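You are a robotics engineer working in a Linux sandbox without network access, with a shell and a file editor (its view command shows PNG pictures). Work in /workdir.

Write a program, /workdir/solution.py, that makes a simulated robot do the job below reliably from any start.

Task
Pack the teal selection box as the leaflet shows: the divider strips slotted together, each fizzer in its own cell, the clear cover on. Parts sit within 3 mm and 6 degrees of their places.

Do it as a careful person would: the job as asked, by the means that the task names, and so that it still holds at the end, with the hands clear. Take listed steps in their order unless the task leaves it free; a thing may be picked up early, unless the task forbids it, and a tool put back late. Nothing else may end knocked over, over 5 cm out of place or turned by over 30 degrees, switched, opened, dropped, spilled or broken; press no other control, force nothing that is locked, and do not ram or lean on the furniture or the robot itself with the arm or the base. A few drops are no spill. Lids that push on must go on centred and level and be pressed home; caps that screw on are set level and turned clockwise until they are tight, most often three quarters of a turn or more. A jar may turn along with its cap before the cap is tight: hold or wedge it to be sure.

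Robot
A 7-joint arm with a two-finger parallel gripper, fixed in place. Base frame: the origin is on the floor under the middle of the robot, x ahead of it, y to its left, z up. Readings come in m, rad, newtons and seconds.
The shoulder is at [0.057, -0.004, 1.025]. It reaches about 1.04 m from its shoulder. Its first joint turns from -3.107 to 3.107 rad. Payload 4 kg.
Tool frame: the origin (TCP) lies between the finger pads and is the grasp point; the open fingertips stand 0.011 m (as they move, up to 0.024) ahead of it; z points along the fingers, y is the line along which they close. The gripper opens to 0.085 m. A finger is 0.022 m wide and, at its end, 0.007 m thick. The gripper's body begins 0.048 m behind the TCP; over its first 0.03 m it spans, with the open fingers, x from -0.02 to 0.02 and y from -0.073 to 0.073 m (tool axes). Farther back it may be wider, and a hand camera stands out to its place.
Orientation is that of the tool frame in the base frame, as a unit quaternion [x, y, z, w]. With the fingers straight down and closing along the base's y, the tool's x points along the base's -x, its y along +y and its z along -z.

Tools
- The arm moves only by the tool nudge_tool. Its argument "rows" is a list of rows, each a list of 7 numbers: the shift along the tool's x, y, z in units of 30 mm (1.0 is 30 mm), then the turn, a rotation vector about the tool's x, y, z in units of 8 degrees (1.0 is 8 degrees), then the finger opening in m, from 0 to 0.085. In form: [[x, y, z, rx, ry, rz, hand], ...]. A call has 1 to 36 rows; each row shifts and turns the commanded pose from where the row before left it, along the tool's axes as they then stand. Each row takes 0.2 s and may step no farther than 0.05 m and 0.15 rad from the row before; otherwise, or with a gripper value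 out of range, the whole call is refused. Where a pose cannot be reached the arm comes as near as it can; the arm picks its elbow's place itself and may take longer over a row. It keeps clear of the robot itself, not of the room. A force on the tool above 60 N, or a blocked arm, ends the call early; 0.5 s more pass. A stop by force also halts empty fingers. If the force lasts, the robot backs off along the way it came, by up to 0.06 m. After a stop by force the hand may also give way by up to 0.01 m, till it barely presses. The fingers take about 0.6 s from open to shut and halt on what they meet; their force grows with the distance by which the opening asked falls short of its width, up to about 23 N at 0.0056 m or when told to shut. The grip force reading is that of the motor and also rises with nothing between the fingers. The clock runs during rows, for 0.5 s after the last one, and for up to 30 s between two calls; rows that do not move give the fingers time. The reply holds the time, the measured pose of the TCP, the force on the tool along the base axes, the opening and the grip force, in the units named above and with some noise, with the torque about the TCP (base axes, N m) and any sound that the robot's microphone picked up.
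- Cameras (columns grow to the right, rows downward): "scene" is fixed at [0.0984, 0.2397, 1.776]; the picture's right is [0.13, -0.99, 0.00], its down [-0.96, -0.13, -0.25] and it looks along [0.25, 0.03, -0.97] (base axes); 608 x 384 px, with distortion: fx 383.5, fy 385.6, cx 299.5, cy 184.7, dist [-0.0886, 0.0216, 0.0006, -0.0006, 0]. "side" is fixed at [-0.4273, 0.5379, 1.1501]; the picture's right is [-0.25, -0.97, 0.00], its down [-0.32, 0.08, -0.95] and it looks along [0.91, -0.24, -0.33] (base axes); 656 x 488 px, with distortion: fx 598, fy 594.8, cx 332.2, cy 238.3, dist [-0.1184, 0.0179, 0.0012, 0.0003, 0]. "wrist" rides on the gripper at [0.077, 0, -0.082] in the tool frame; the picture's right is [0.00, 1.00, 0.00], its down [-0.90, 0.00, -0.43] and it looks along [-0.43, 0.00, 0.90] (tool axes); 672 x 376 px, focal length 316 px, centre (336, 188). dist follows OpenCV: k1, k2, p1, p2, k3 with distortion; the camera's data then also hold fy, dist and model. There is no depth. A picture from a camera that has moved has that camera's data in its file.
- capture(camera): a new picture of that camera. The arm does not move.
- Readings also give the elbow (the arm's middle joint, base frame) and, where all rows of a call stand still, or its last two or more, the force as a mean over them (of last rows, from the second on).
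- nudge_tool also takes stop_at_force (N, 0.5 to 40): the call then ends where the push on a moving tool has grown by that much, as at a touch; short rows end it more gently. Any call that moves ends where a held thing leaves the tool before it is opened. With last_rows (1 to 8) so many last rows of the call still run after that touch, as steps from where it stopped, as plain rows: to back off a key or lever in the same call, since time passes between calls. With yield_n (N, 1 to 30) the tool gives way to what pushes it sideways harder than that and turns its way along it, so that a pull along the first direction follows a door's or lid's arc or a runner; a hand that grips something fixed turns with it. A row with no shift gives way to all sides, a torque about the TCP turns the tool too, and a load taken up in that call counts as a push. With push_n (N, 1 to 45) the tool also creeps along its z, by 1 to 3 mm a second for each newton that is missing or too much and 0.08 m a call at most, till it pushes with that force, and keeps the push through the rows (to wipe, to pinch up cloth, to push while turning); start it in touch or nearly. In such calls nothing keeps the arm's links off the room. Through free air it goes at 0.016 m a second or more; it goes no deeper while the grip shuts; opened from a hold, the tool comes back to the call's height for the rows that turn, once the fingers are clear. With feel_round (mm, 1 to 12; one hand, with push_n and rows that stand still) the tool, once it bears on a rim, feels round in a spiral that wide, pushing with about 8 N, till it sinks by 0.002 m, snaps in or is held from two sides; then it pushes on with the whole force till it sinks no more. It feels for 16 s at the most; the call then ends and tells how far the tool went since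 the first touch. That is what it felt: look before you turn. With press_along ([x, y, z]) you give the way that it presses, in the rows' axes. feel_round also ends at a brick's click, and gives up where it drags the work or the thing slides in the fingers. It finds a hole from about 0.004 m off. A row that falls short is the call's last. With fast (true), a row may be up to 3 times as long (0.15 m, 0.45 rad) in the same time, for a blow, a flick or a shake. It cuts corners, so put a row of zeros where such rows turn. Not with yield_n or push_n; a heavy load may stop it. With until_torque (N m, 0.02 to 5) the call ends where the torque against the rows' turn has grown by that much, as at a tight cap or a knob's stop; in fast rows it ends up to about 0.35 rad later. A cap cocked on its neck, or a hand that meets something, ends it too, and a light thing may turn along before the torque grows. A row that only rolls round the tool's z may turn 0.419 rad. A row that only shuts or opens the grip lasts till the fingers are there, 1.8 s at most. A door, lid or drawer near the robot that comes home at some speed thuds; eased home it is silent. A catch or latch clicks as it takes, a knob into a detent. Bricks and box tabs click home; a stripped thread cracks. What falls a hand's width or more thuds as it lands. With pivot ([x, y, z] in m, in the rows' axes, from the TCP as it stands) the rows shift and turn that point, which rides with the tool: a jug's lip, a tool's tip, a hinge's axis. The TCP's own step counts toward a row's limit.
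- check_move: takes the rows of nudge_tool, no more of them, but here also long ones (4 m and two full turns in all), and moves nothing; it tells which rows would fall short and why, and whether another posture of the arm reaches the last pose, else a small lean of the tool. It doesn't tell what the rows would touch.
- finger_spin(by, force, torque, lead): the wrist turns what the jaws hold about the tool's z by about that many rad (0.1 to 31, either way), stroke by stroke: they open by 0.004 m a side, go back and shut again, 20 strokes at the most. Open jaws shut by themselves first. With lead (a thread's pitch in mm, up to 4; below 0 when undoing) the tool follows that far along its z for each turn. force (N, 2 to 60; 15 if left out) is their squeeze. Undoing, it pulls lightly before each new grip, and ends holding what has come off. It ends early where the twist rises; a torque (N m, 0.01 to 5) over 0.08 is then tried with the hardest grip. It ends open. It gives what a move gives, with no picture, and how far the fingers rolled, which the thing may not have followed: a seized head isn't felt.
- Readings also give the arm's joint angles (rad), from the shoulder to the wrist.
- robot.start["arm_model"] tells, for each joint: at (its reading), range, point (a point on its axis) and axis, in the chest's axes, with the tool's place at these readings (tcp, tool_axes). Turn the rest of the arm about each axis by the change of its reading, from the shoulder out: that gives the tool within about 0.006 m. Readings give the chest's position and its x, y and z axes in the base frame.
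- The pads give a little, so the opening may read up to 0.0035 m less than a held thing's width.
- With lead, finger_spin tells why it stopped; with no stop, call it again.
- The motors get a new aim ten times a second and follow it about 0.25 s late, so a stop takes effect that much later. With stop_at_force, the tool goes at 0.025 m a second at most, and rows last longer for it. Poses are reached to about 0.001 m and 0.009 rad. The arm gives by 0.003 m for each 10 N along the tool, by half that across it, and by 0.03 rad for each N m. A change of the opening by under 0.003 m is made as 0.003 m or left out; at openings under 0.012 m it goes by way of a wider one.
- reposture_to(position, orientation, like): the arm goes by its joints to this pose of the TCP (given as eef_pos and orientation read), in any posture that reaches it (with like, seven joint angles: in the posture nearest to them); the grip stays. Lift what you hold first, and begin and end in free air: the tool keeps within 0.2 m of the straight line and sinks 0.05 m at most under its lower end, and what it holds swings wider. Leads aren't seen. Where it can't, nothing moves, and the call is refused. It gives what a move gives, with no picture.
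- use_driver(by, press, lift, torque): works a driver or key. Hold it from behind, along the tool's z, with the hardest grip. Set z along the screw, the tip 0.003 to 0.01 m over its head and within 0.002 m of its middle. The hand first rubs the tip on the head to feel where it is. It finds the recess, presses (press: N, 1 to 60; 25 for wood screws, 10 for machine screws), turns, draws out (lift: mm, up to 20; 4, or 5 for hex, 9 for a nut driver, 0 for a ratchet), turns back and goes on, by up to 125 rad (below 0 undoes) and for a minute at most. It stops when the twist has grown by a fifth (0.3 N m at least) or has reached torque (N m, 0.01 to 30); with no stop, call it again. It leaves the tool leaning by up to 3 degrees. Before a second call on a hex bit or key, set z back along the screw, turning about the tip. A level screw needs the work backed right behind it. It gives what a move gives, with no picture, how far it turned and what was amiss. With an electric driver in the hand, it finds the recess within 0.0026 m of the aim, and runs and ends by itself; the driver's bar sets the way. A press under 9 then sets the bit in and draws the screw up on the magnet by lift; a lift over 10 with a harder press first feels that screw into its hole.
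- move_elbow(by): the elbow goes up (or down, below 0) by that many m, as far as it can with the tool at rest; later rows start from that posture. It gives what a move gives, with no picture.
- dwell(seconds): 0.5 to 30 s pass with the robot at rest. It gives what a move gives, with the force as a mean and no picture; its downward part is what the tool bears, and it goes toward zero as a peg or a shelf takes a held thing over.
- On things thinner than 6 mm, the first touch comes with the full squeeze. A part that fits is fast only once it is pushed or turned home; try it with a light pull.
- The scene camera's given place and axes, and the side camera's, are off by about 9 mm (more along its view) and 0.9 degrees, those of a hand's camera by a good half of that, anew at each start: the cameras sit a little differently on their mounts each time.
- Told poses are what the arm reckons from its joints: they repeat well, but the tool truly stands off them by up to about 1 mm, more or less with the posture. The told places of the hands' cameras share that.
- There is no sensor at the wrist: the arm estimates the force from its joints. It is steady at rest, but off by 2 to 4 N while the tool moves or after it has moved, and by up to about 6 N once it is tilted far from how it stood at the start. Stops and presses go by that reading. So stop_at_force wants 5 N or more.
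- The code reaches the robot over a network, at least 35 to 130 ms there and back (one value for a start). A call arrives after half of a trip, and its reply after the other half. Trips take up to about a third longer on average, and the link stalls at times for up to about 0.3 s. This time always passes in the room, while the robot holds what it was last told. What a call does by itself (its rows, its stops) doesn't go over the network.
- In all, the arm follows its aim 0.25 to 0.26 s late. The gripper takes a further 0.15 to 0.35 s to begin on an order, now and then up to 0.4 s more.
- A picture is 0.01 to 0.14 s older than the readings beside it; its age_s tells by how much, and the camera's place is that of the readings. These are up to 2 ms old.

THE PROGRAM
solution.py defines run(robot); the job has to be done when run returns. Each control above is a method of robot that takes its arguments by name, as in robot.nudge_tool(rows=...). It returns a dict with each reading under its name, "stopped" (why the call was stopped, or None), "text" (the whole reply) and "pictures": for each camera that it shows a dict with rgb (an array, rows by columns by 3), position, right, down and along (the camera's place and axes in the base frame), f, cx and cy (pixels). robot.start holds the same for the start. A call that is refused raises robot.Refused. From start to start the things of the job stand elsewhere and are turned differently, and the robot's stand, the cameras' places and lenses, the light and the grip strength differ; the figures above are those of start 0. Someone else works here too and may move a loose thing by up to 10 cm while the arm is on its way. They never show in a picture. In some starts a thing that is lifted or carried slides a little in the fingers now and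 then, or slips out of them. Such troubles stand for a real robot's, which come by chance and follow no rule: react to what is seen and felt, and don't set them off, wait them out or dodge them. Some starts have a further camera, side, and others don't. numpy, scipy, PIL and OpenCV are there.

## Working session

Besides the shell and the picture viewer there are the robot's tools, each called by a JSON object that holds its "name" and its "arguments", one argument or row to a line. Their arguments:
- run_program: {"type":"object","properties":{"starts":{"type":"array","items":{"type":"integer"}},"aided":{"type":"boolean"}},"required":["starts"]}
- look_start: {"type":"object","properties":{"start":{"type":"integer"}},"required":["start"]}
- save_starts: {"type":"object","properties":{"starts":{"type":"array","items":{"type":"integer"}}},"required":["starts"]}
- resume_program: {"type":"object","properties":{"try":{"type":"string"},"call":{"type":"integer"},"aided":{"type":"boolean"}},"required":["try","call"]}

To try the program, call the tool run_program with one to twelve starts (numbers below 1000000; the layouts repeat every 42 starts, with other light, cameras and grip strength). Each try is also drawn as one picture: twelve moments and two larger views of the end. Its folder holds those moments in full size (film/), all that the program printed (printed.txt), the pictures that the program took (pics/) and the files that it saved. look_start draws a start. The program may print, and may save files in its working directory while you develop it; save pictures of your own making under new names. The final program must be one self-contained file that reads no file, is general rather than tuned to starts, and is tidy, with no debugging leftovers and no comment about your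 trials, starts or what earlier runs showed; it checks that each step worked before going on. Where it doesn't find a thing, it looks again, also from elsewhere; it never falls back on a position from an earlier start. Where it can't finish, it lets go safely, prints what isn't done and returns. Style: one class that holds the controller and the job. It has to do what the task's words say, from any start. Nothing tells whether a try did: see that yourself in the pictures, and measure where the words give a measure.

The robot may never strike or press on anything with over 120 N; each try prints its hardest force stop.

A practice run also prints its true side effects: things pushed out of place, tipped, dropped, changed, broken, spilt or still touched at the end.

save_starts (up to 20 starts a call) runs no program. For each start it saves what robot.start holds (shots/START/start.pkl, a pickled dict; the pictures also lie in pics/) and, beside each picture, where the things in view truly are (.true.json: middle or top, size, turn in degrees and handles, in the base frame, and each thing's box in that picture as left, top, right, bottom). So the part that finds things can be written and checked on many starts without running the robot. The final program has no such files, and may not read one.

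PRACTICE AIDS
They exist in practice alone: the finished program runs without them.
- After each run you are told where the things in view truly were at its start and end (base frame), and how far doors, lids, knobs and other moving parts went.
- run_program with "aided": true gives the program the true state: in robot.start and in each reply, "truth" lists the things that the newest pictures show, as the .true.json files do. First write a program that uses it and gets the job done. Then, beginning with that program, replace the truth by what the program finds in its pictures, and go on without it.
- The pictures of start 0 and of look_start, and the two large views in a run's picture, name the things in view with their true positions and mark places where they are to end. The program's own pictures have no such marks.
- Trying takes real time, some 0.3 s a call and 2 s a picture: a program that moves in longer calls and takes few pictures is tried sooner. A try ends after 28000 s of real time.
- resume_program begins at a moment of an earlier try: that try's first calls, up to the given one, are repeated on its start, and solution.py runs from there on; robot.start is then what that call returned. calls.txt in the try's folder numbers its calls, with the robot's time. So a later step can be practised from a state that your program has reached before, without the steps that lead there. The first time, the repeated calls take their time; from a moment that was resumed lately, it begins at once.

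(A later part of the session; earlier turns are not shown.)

View /workdir/dev/m_502777.png

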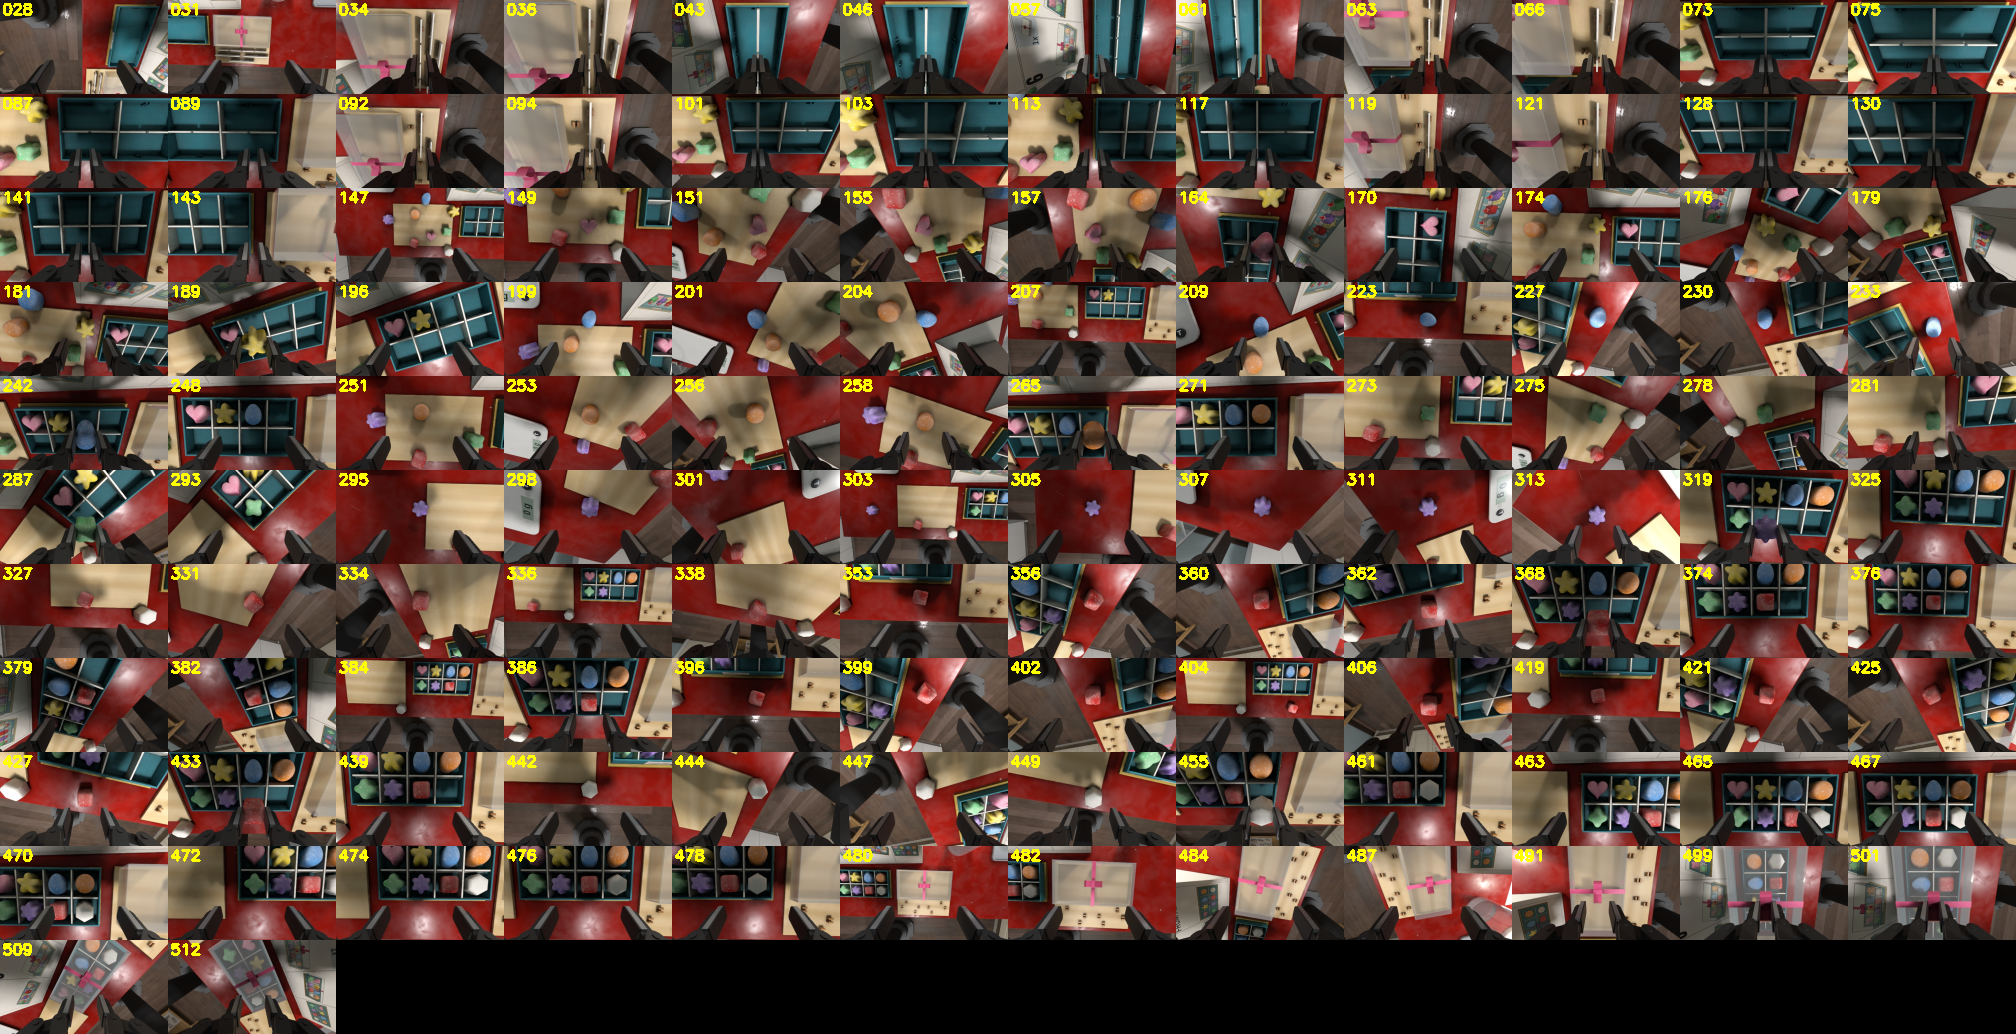

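View /workdir/dev/m_275540.png

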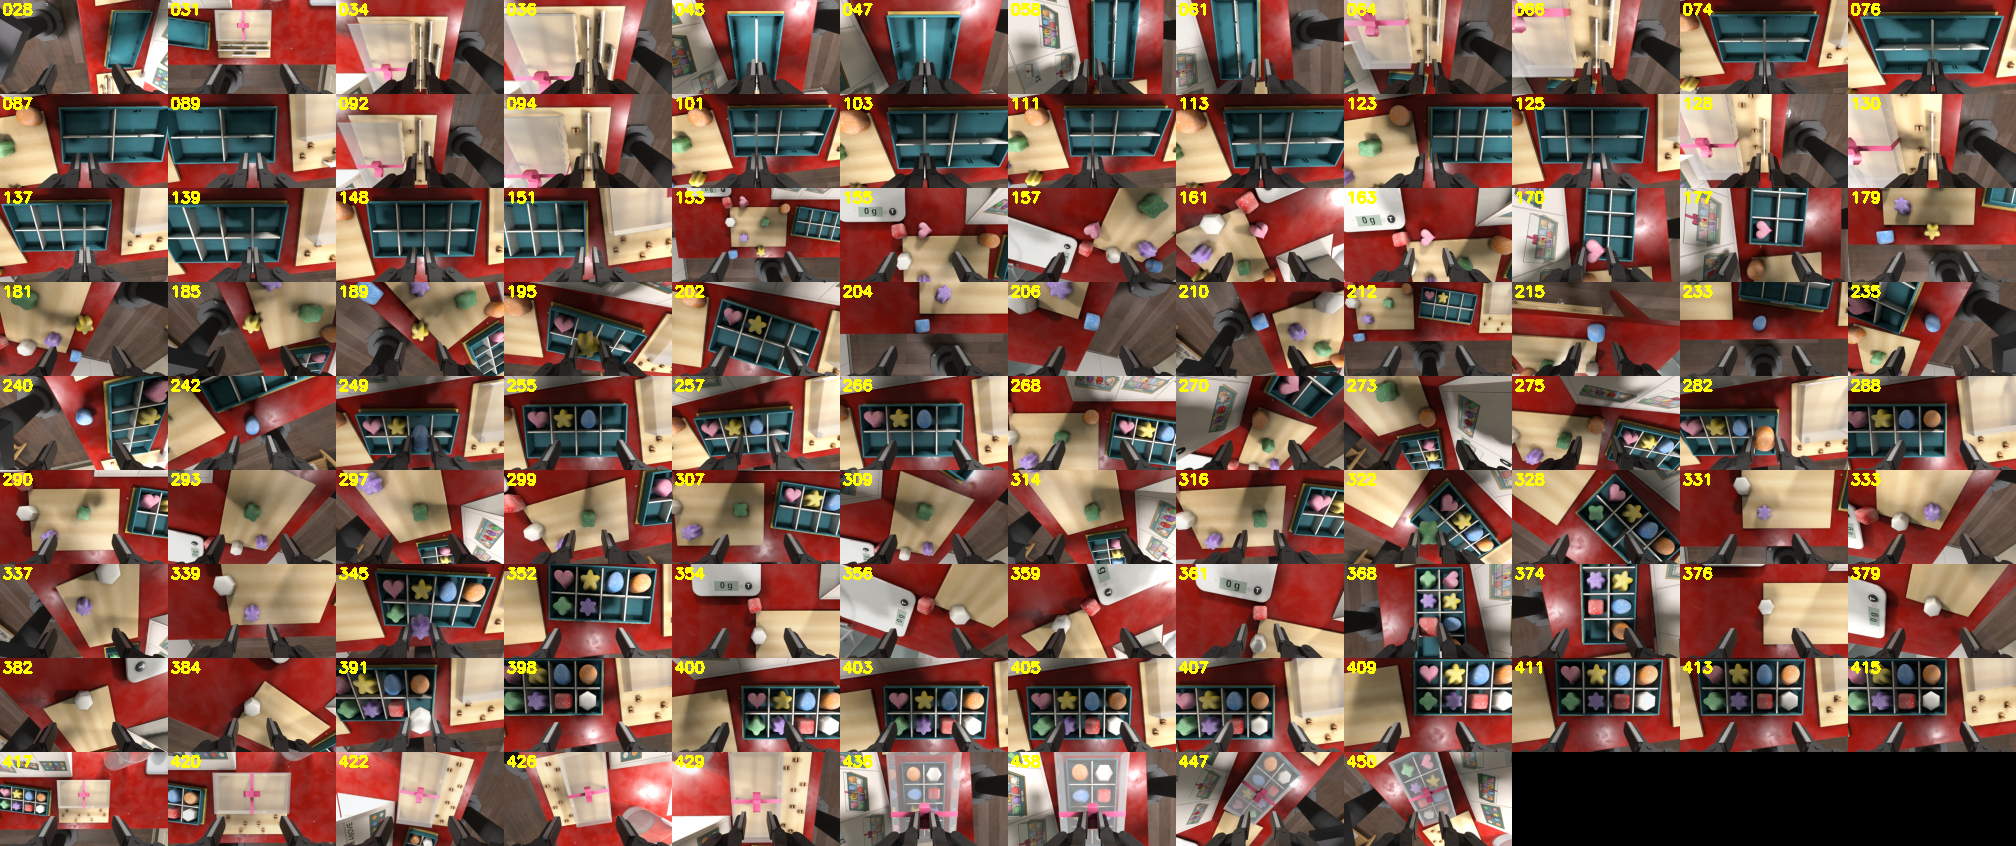

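View /workdir/dev/m_310007.png

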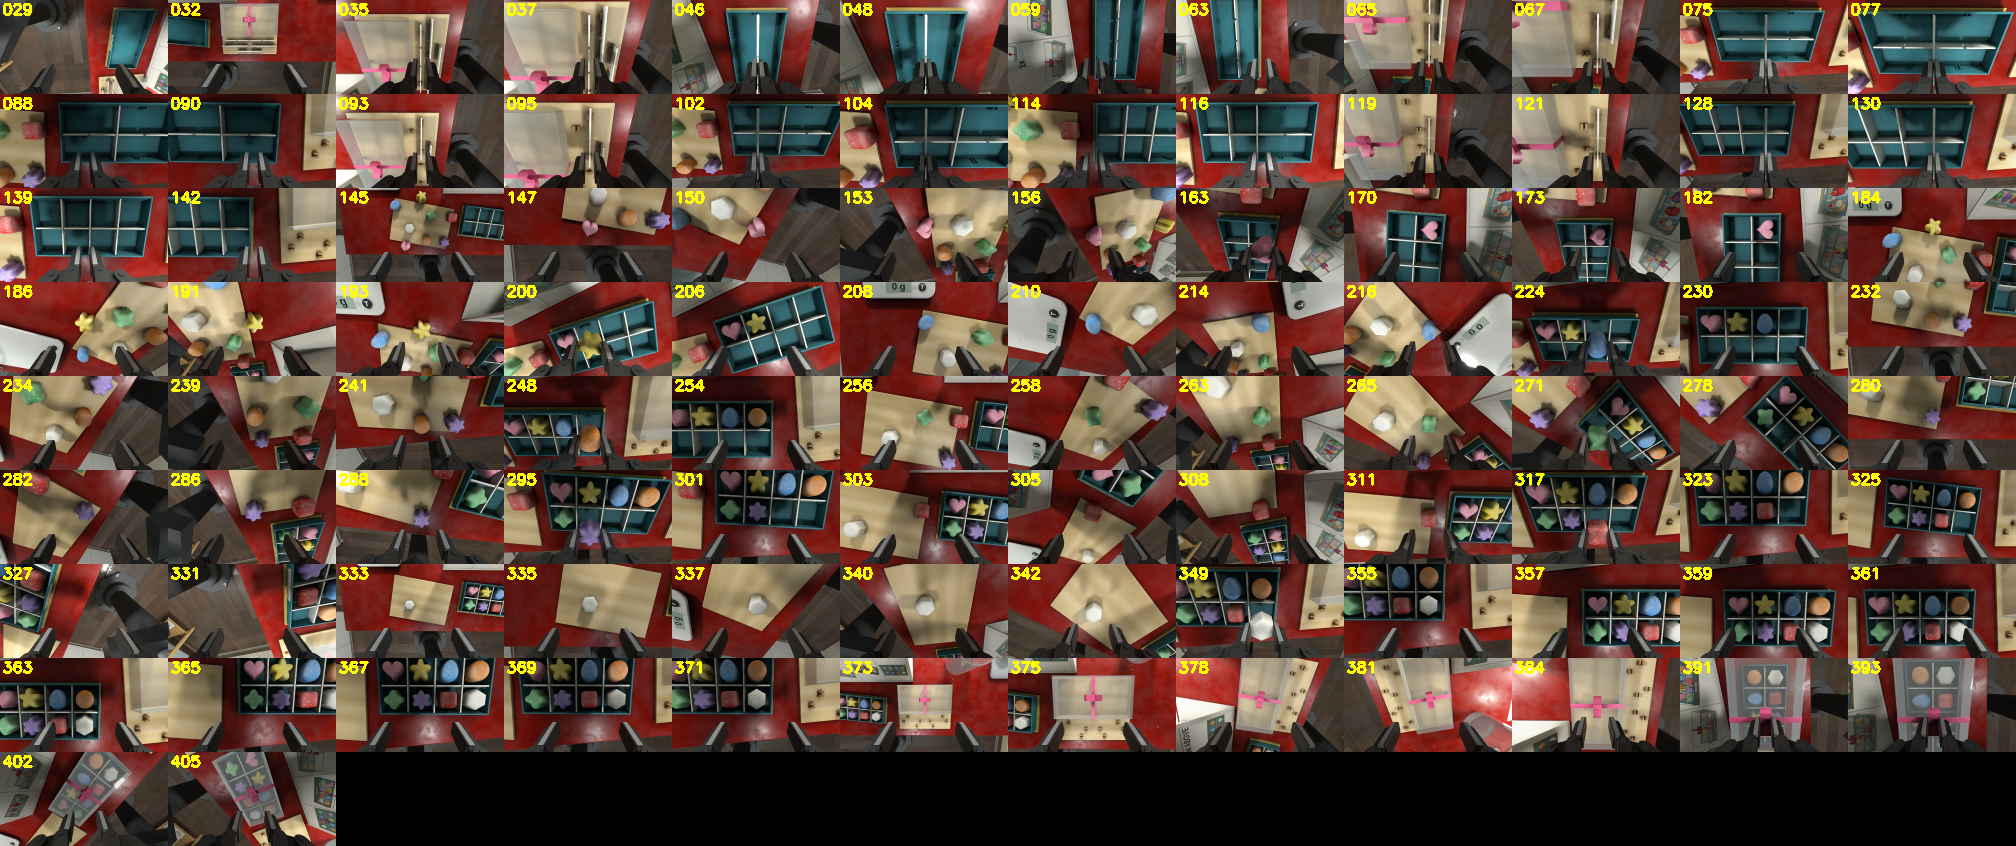

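View /workdir/dev/m_421358.png

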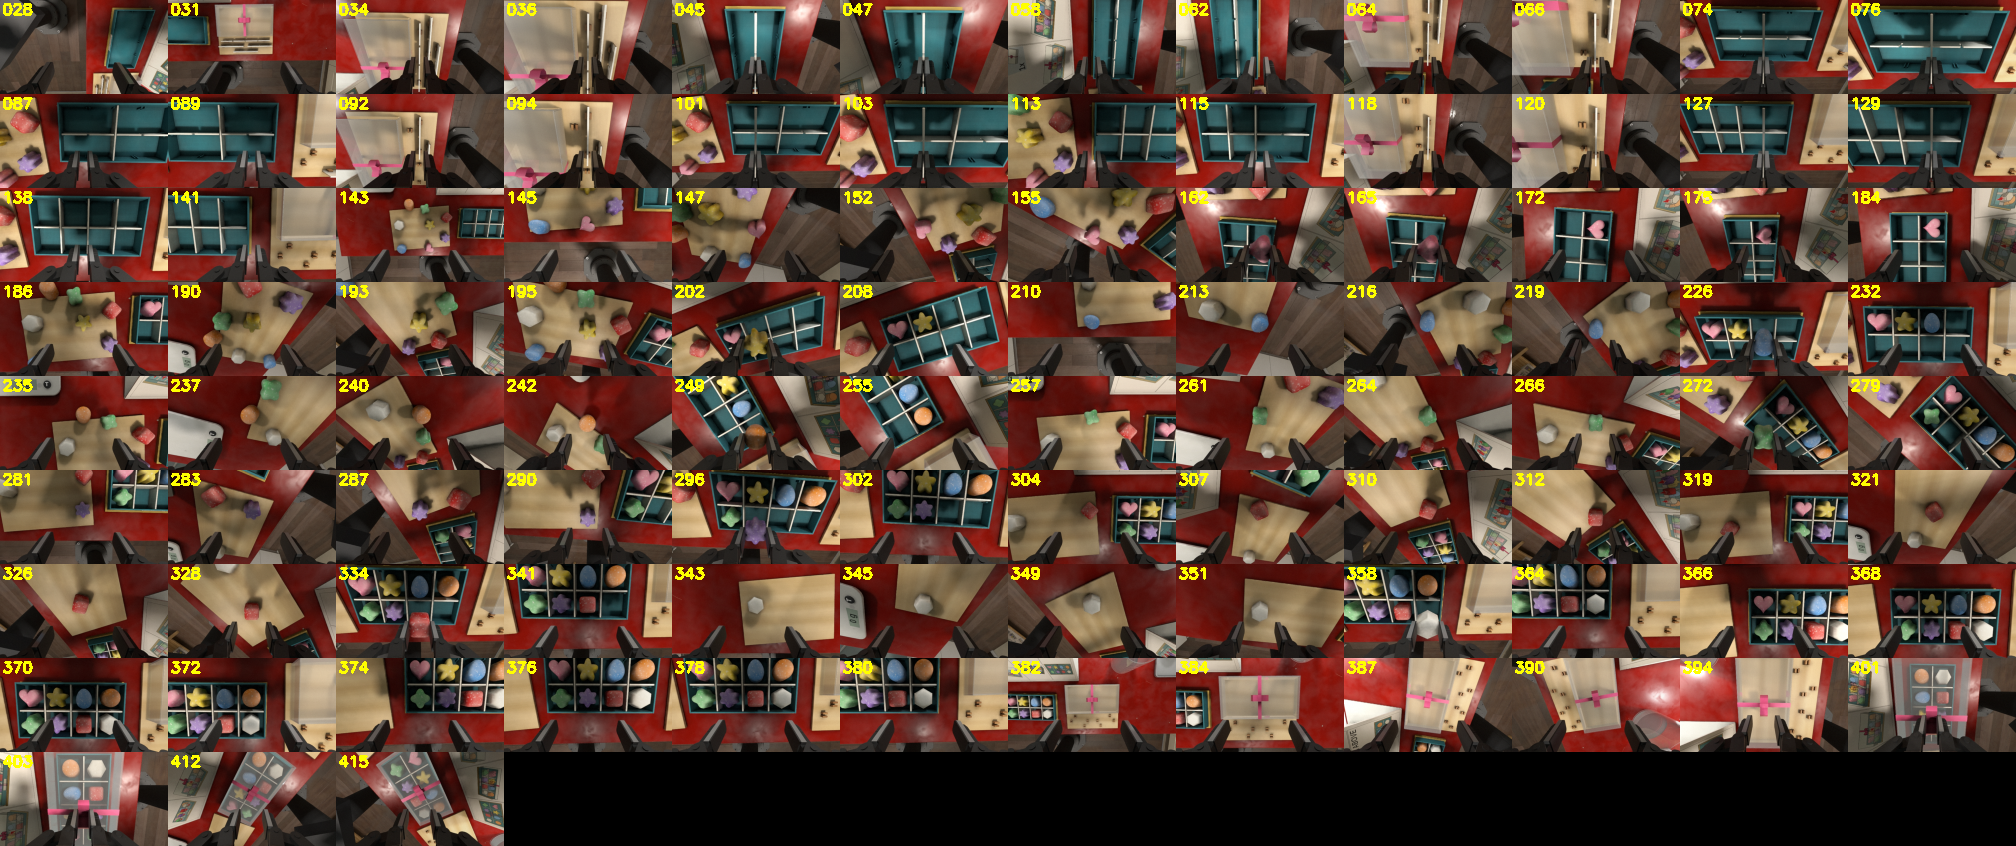

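View /workdir/dev/m_57113.png

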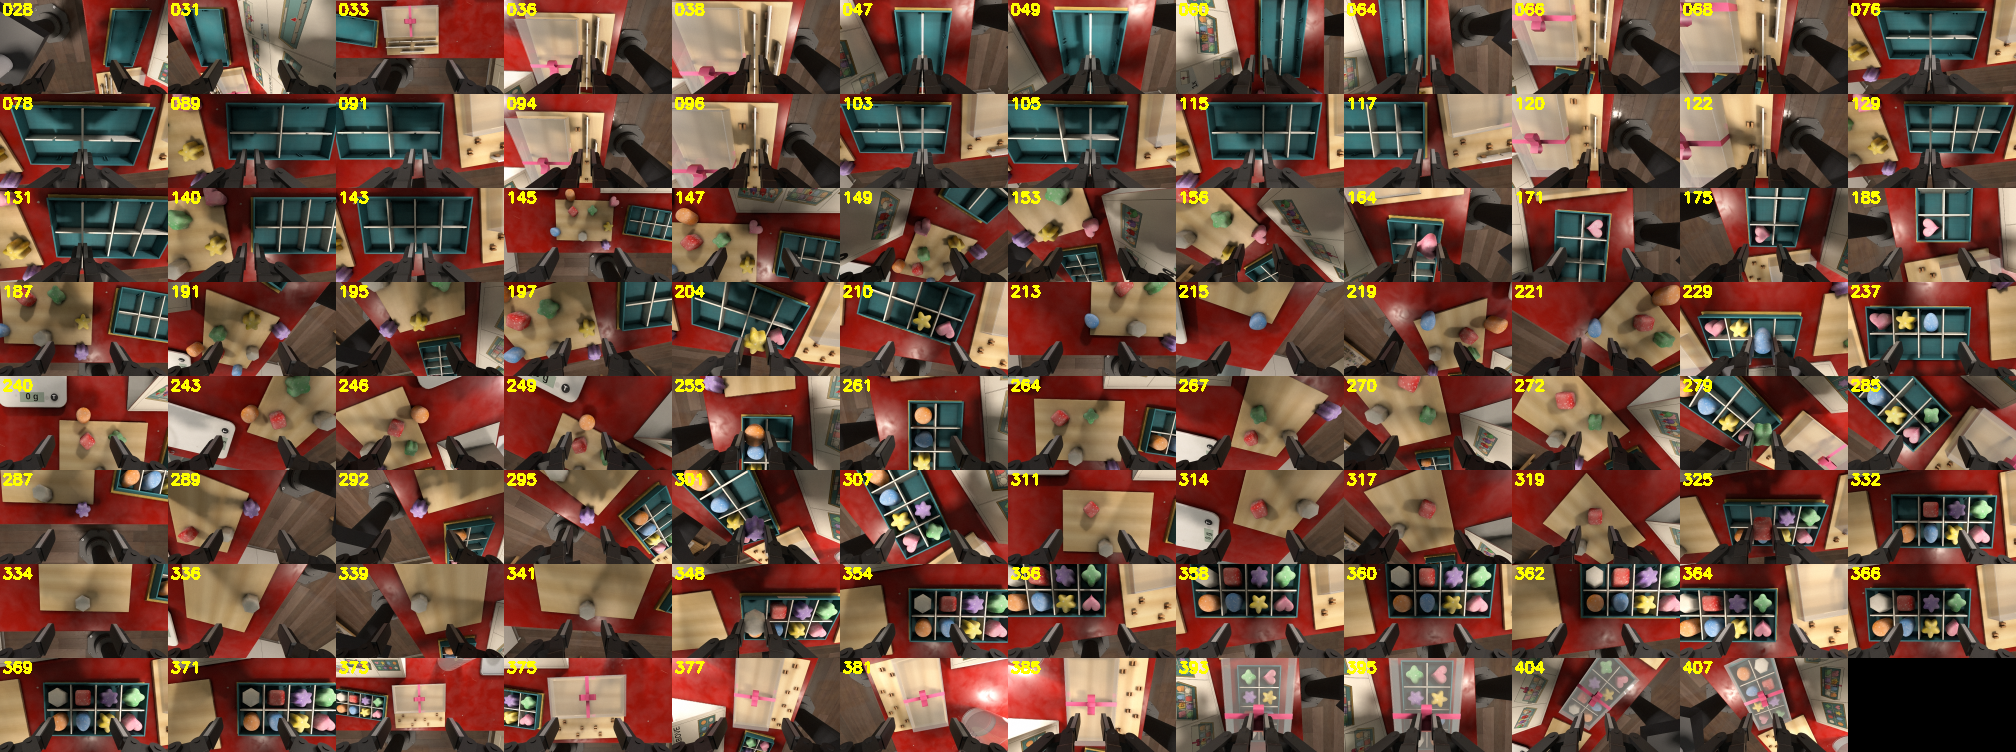

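View /workdir/dev/m_688420.png

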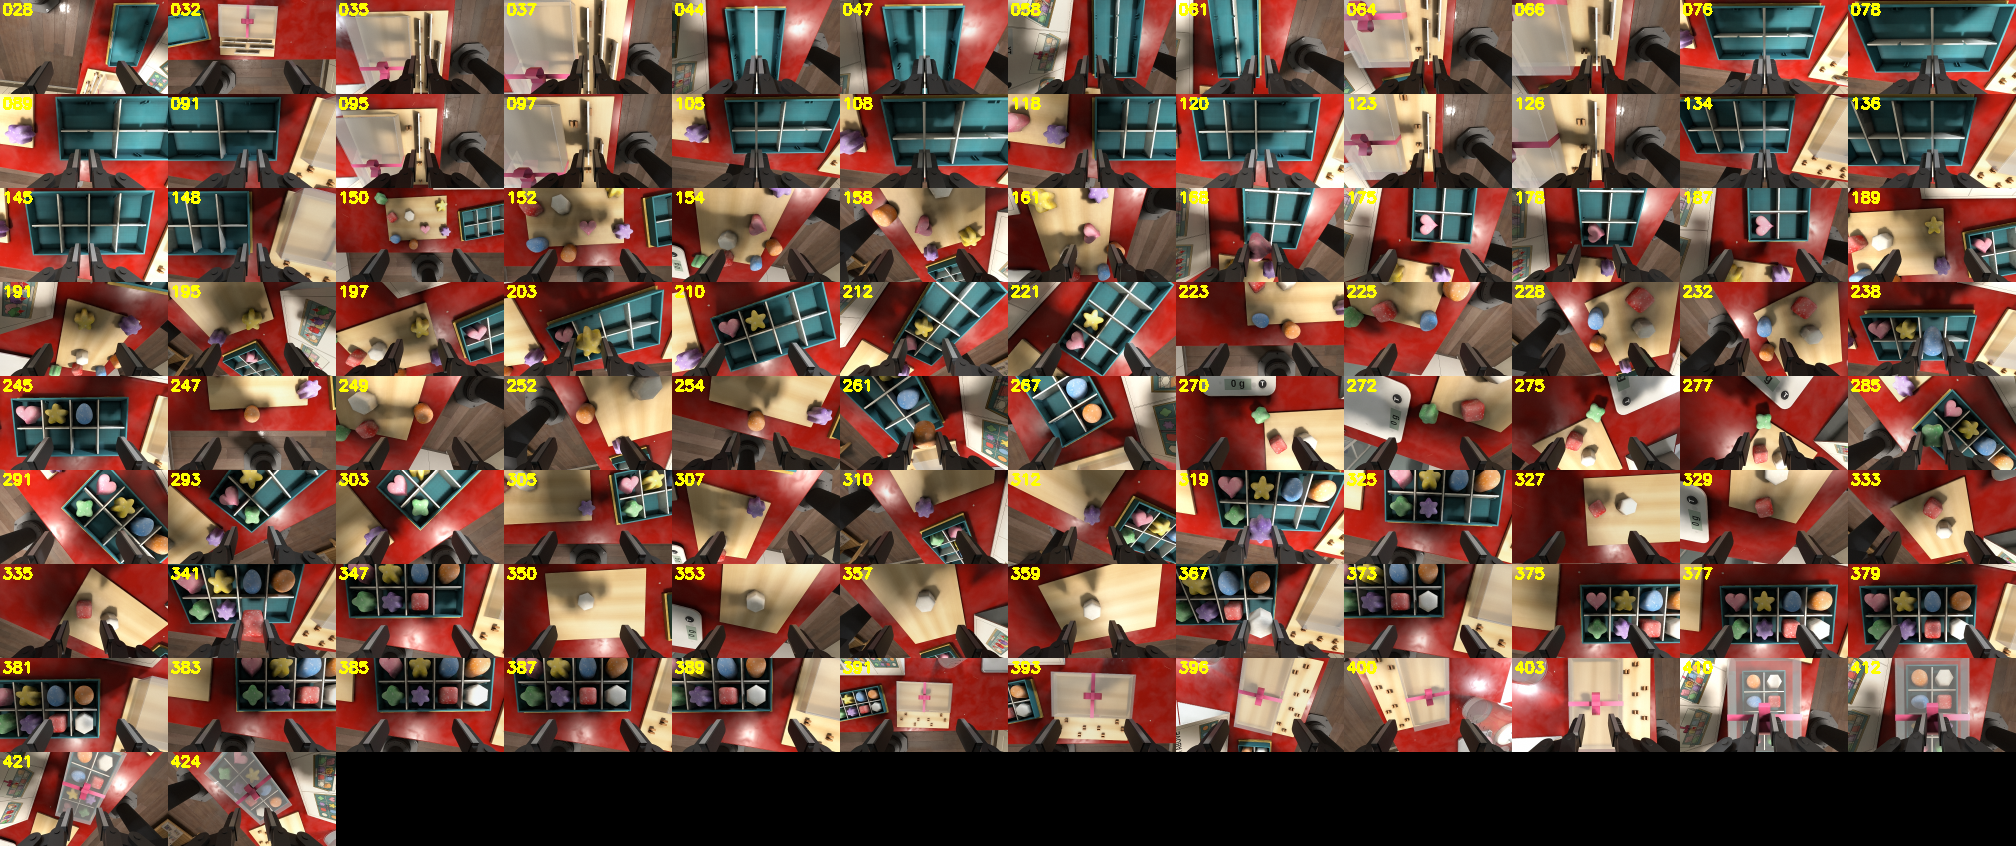

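View /workdir/dev/m_733905.png

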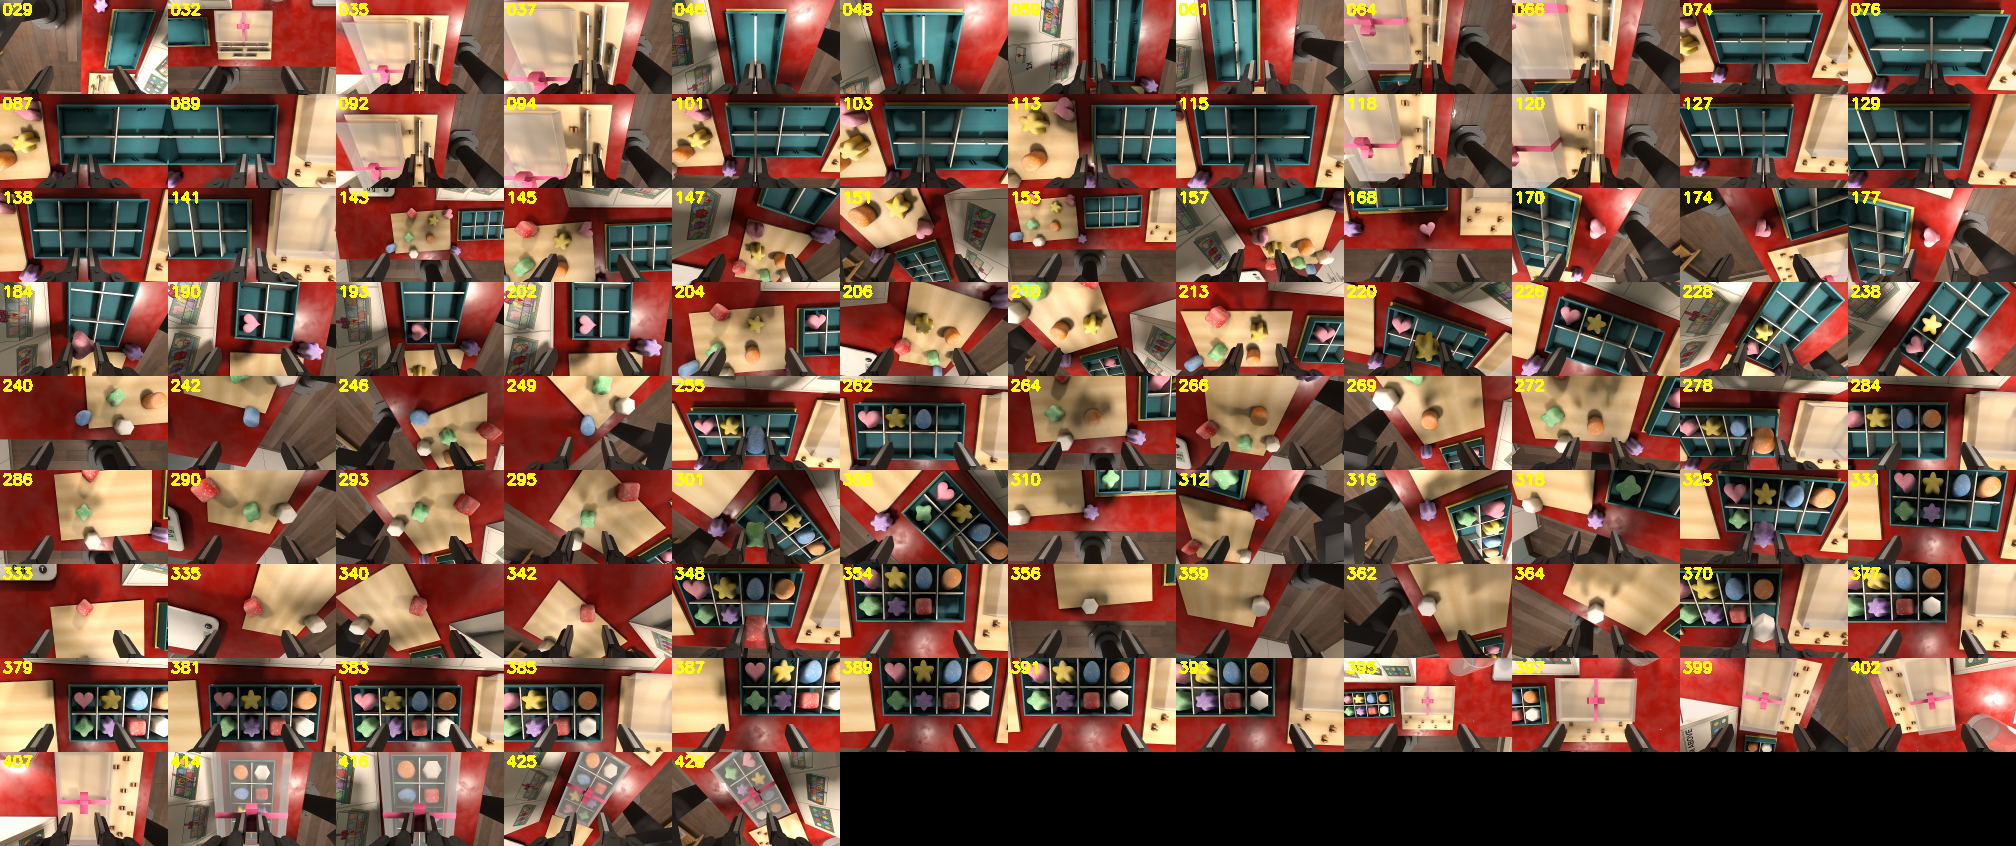

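View /workdir/dev/m_846379.png

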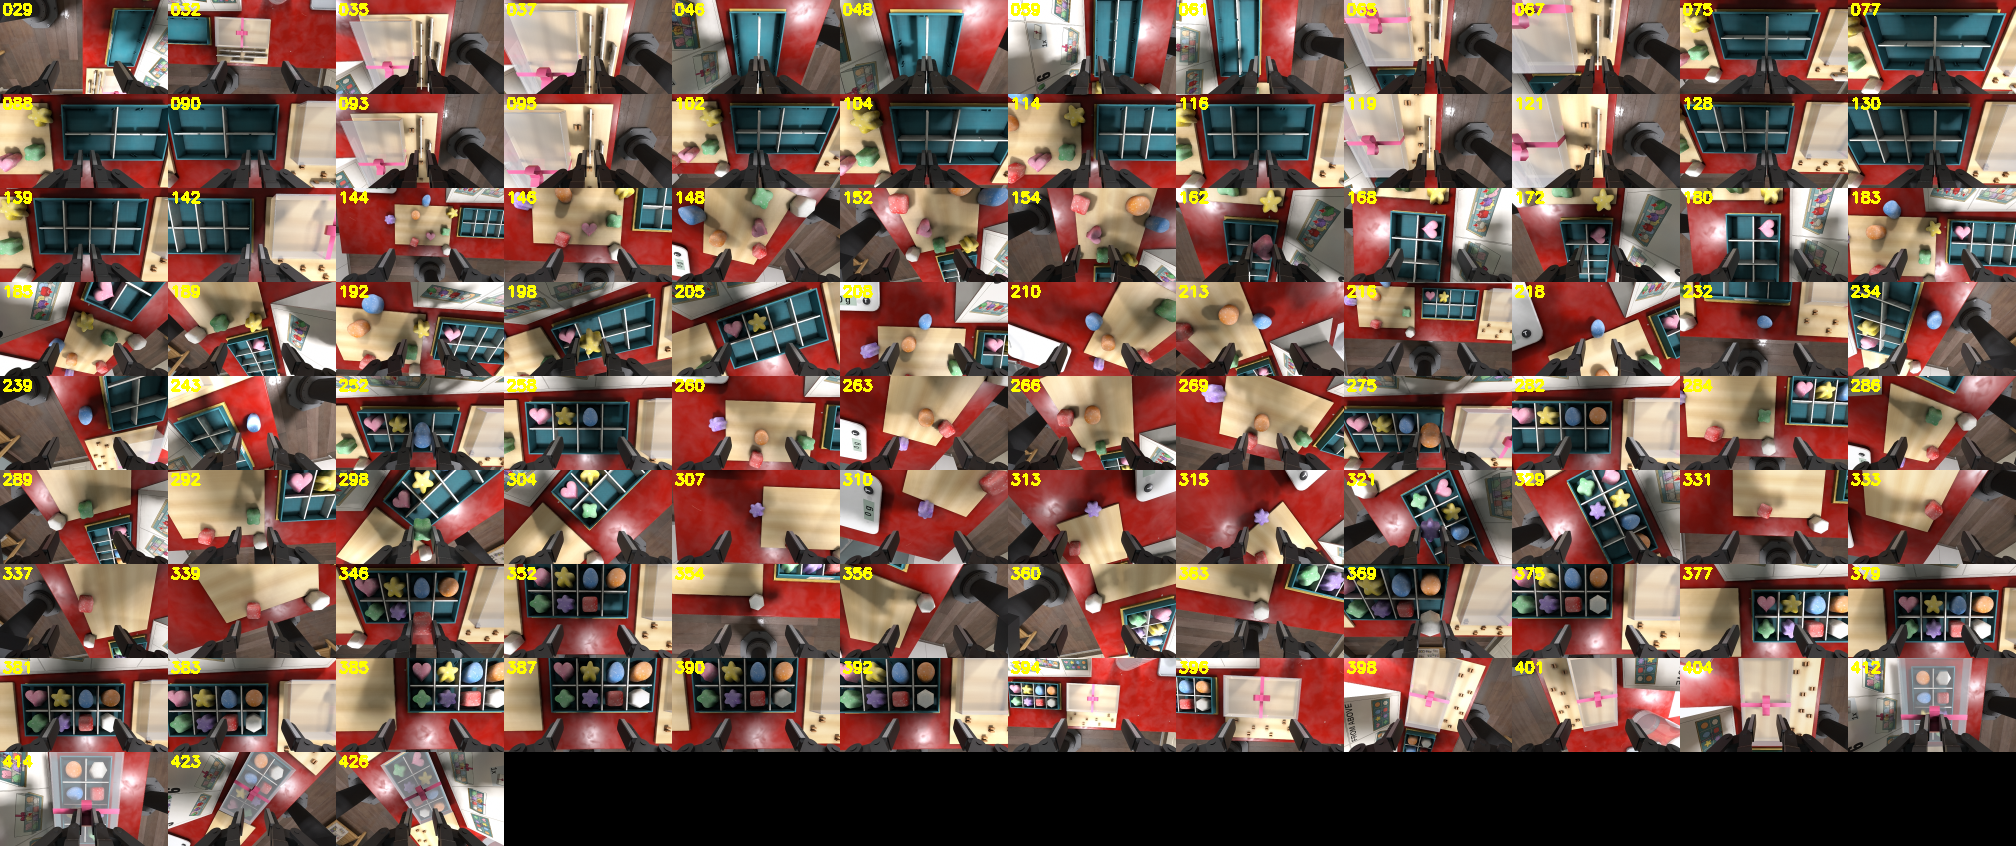

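View /workdir/dev/m_90211.png

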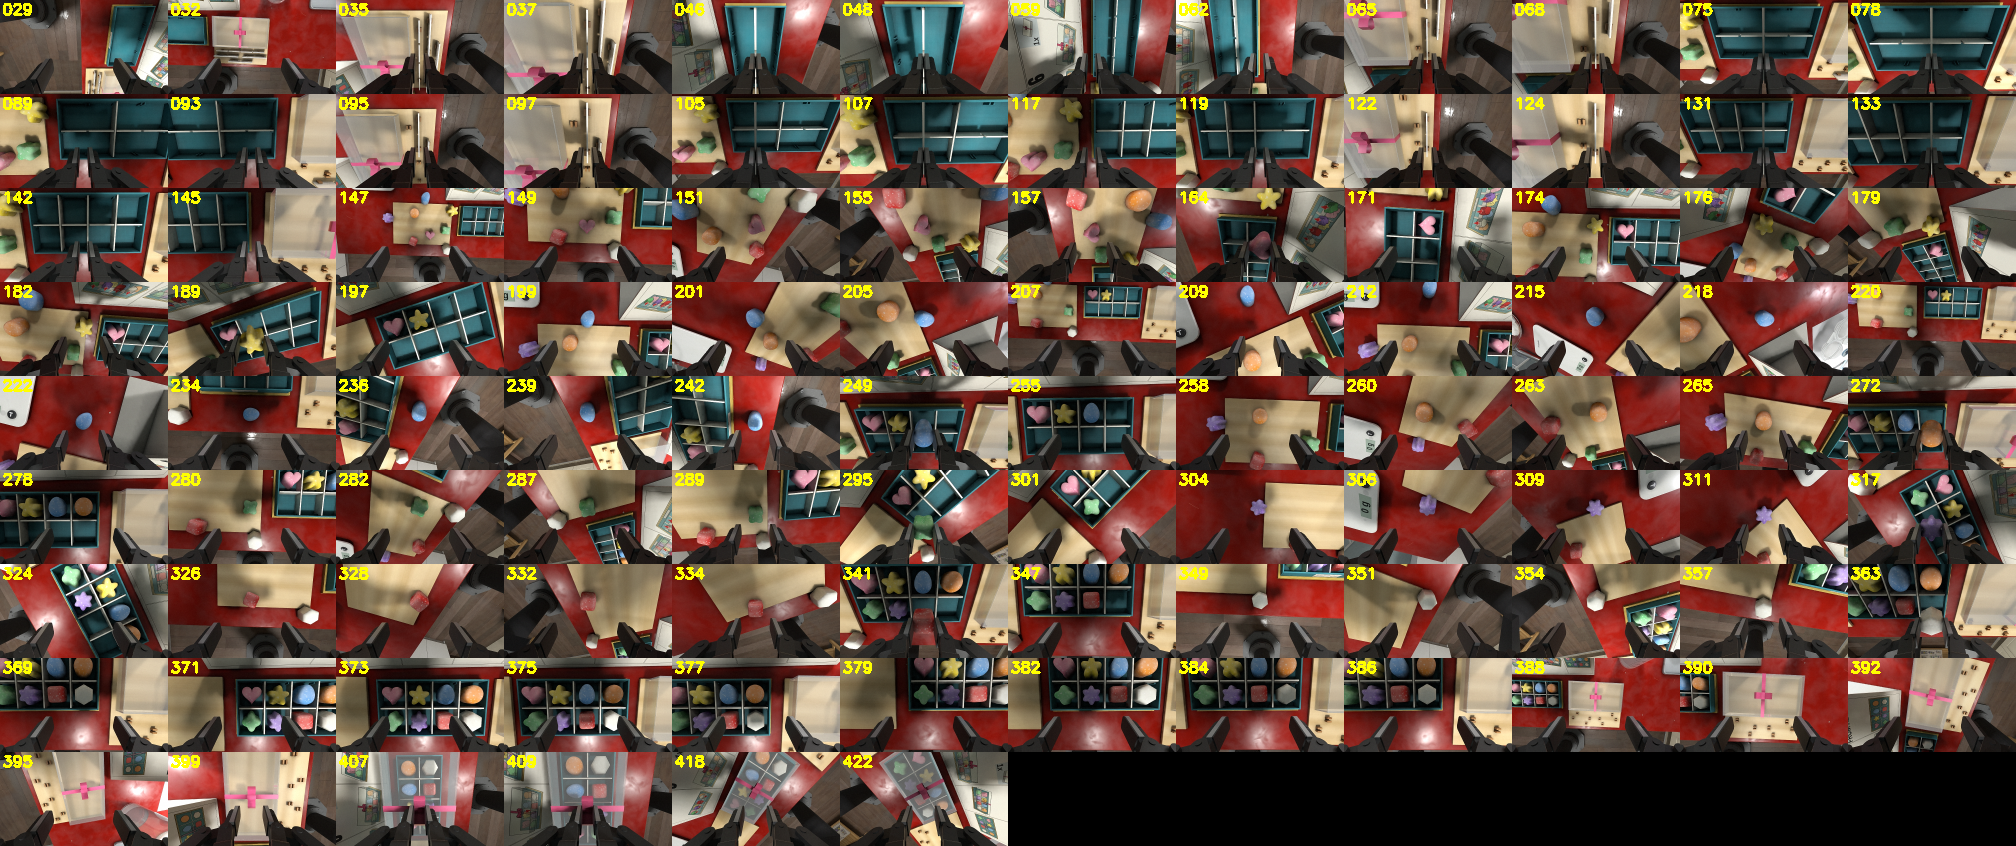

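View /workdir/dev/m_963118.png

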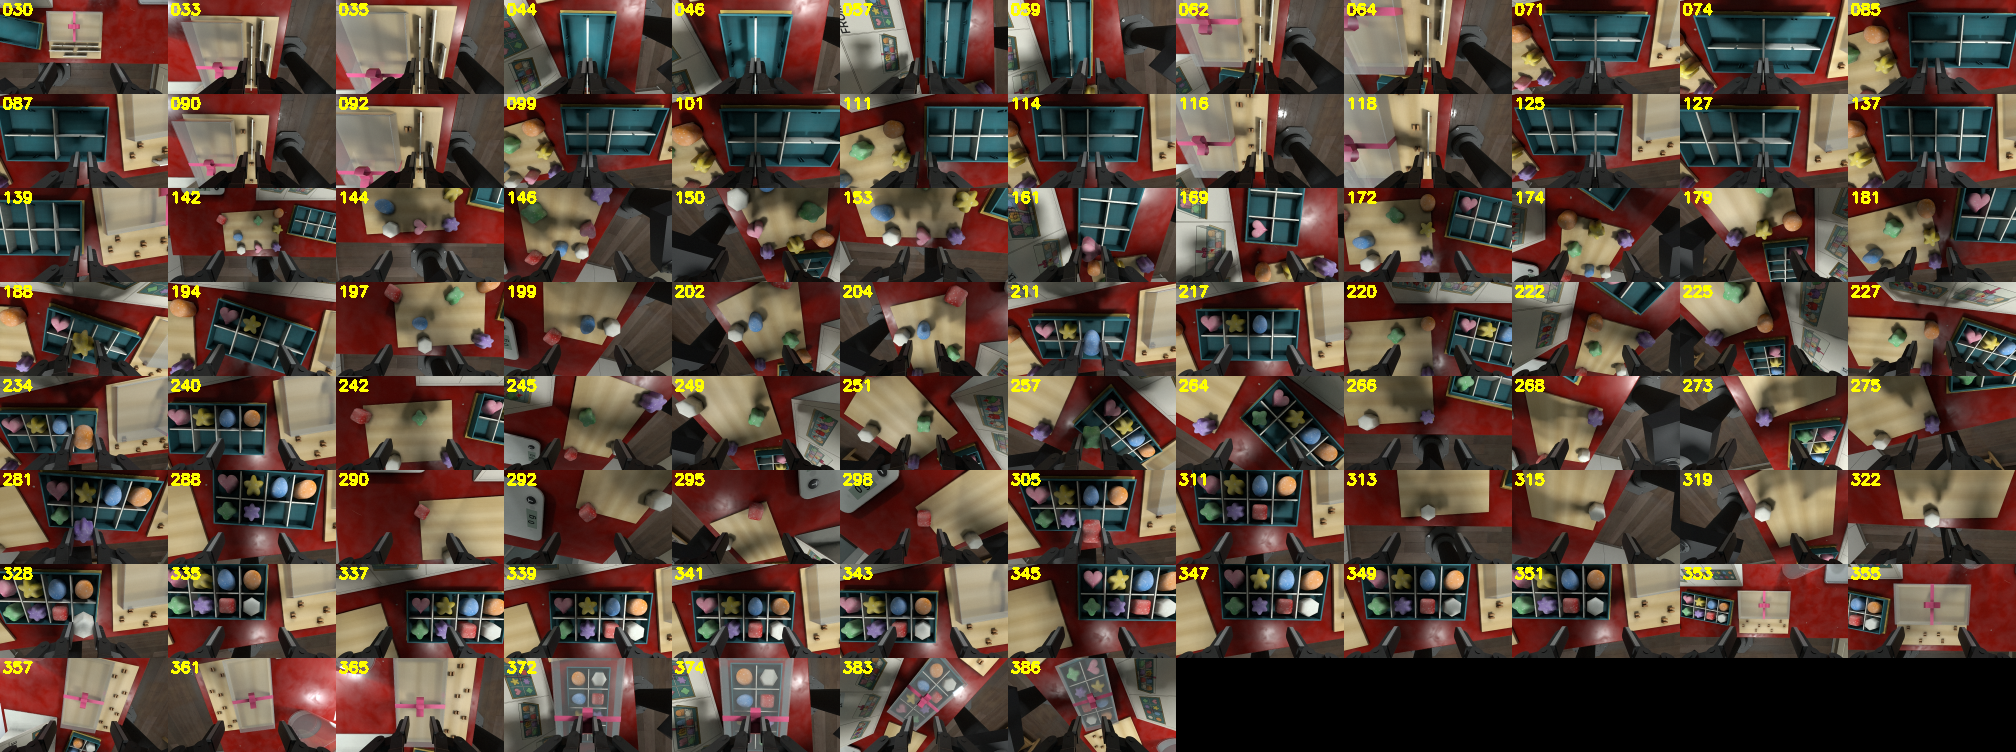

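View /workdir/runs/031_start57113/film.png

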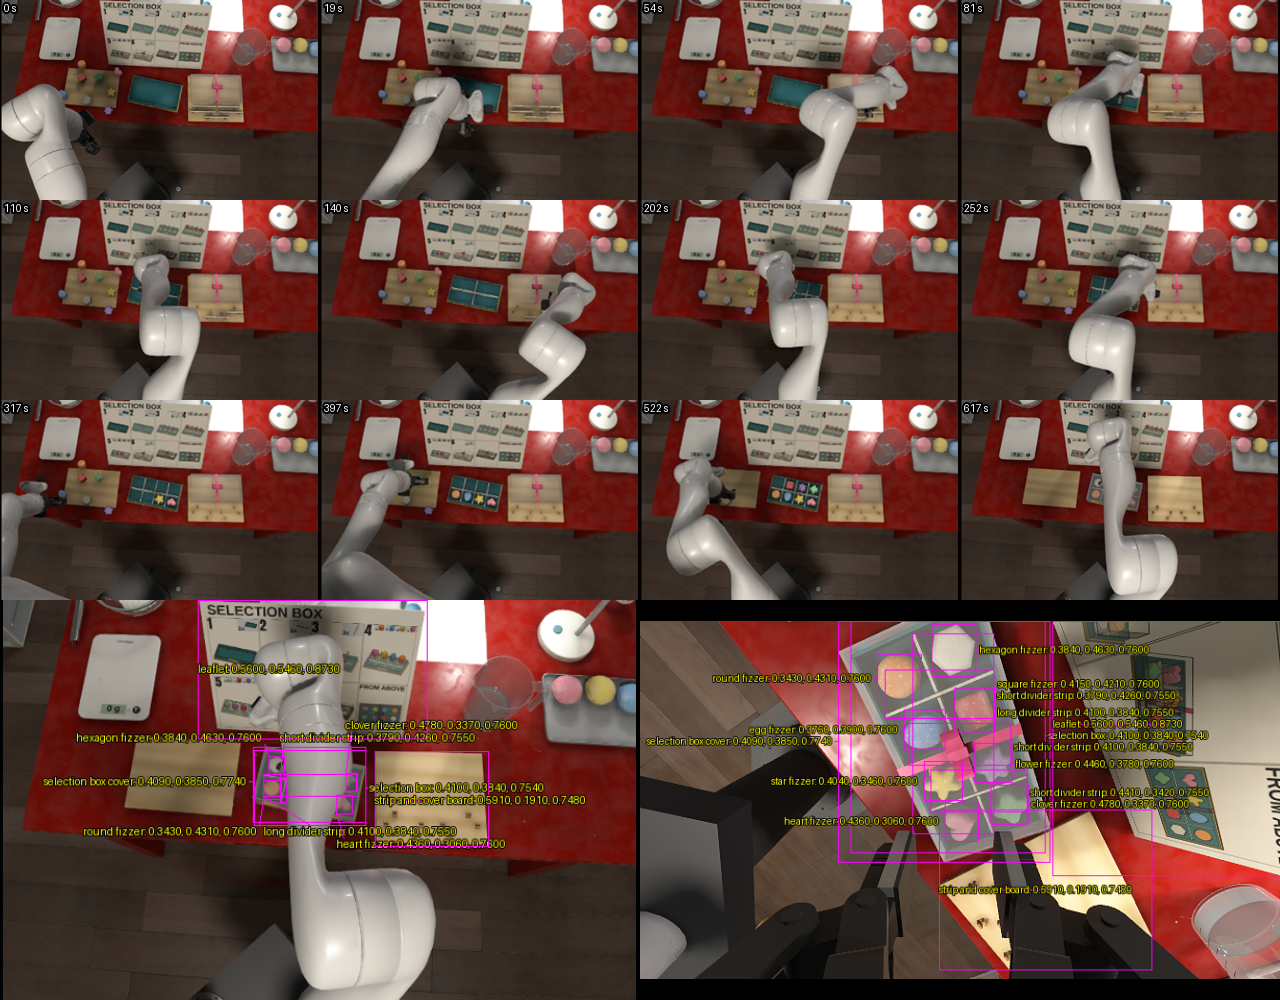

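```bash
cd /workdir; cmp solution.py runs/031_start57113/solution.py && echo "final file is the one that ran"; grep -nE "open\(|pickle|truth|imwrite|np\.save|start [0-9]" solution.py; python3 -c "import ast;ast.parse(open('solution.py').read());print('parses')"
```

```text
final file is the one that ran
parses
```

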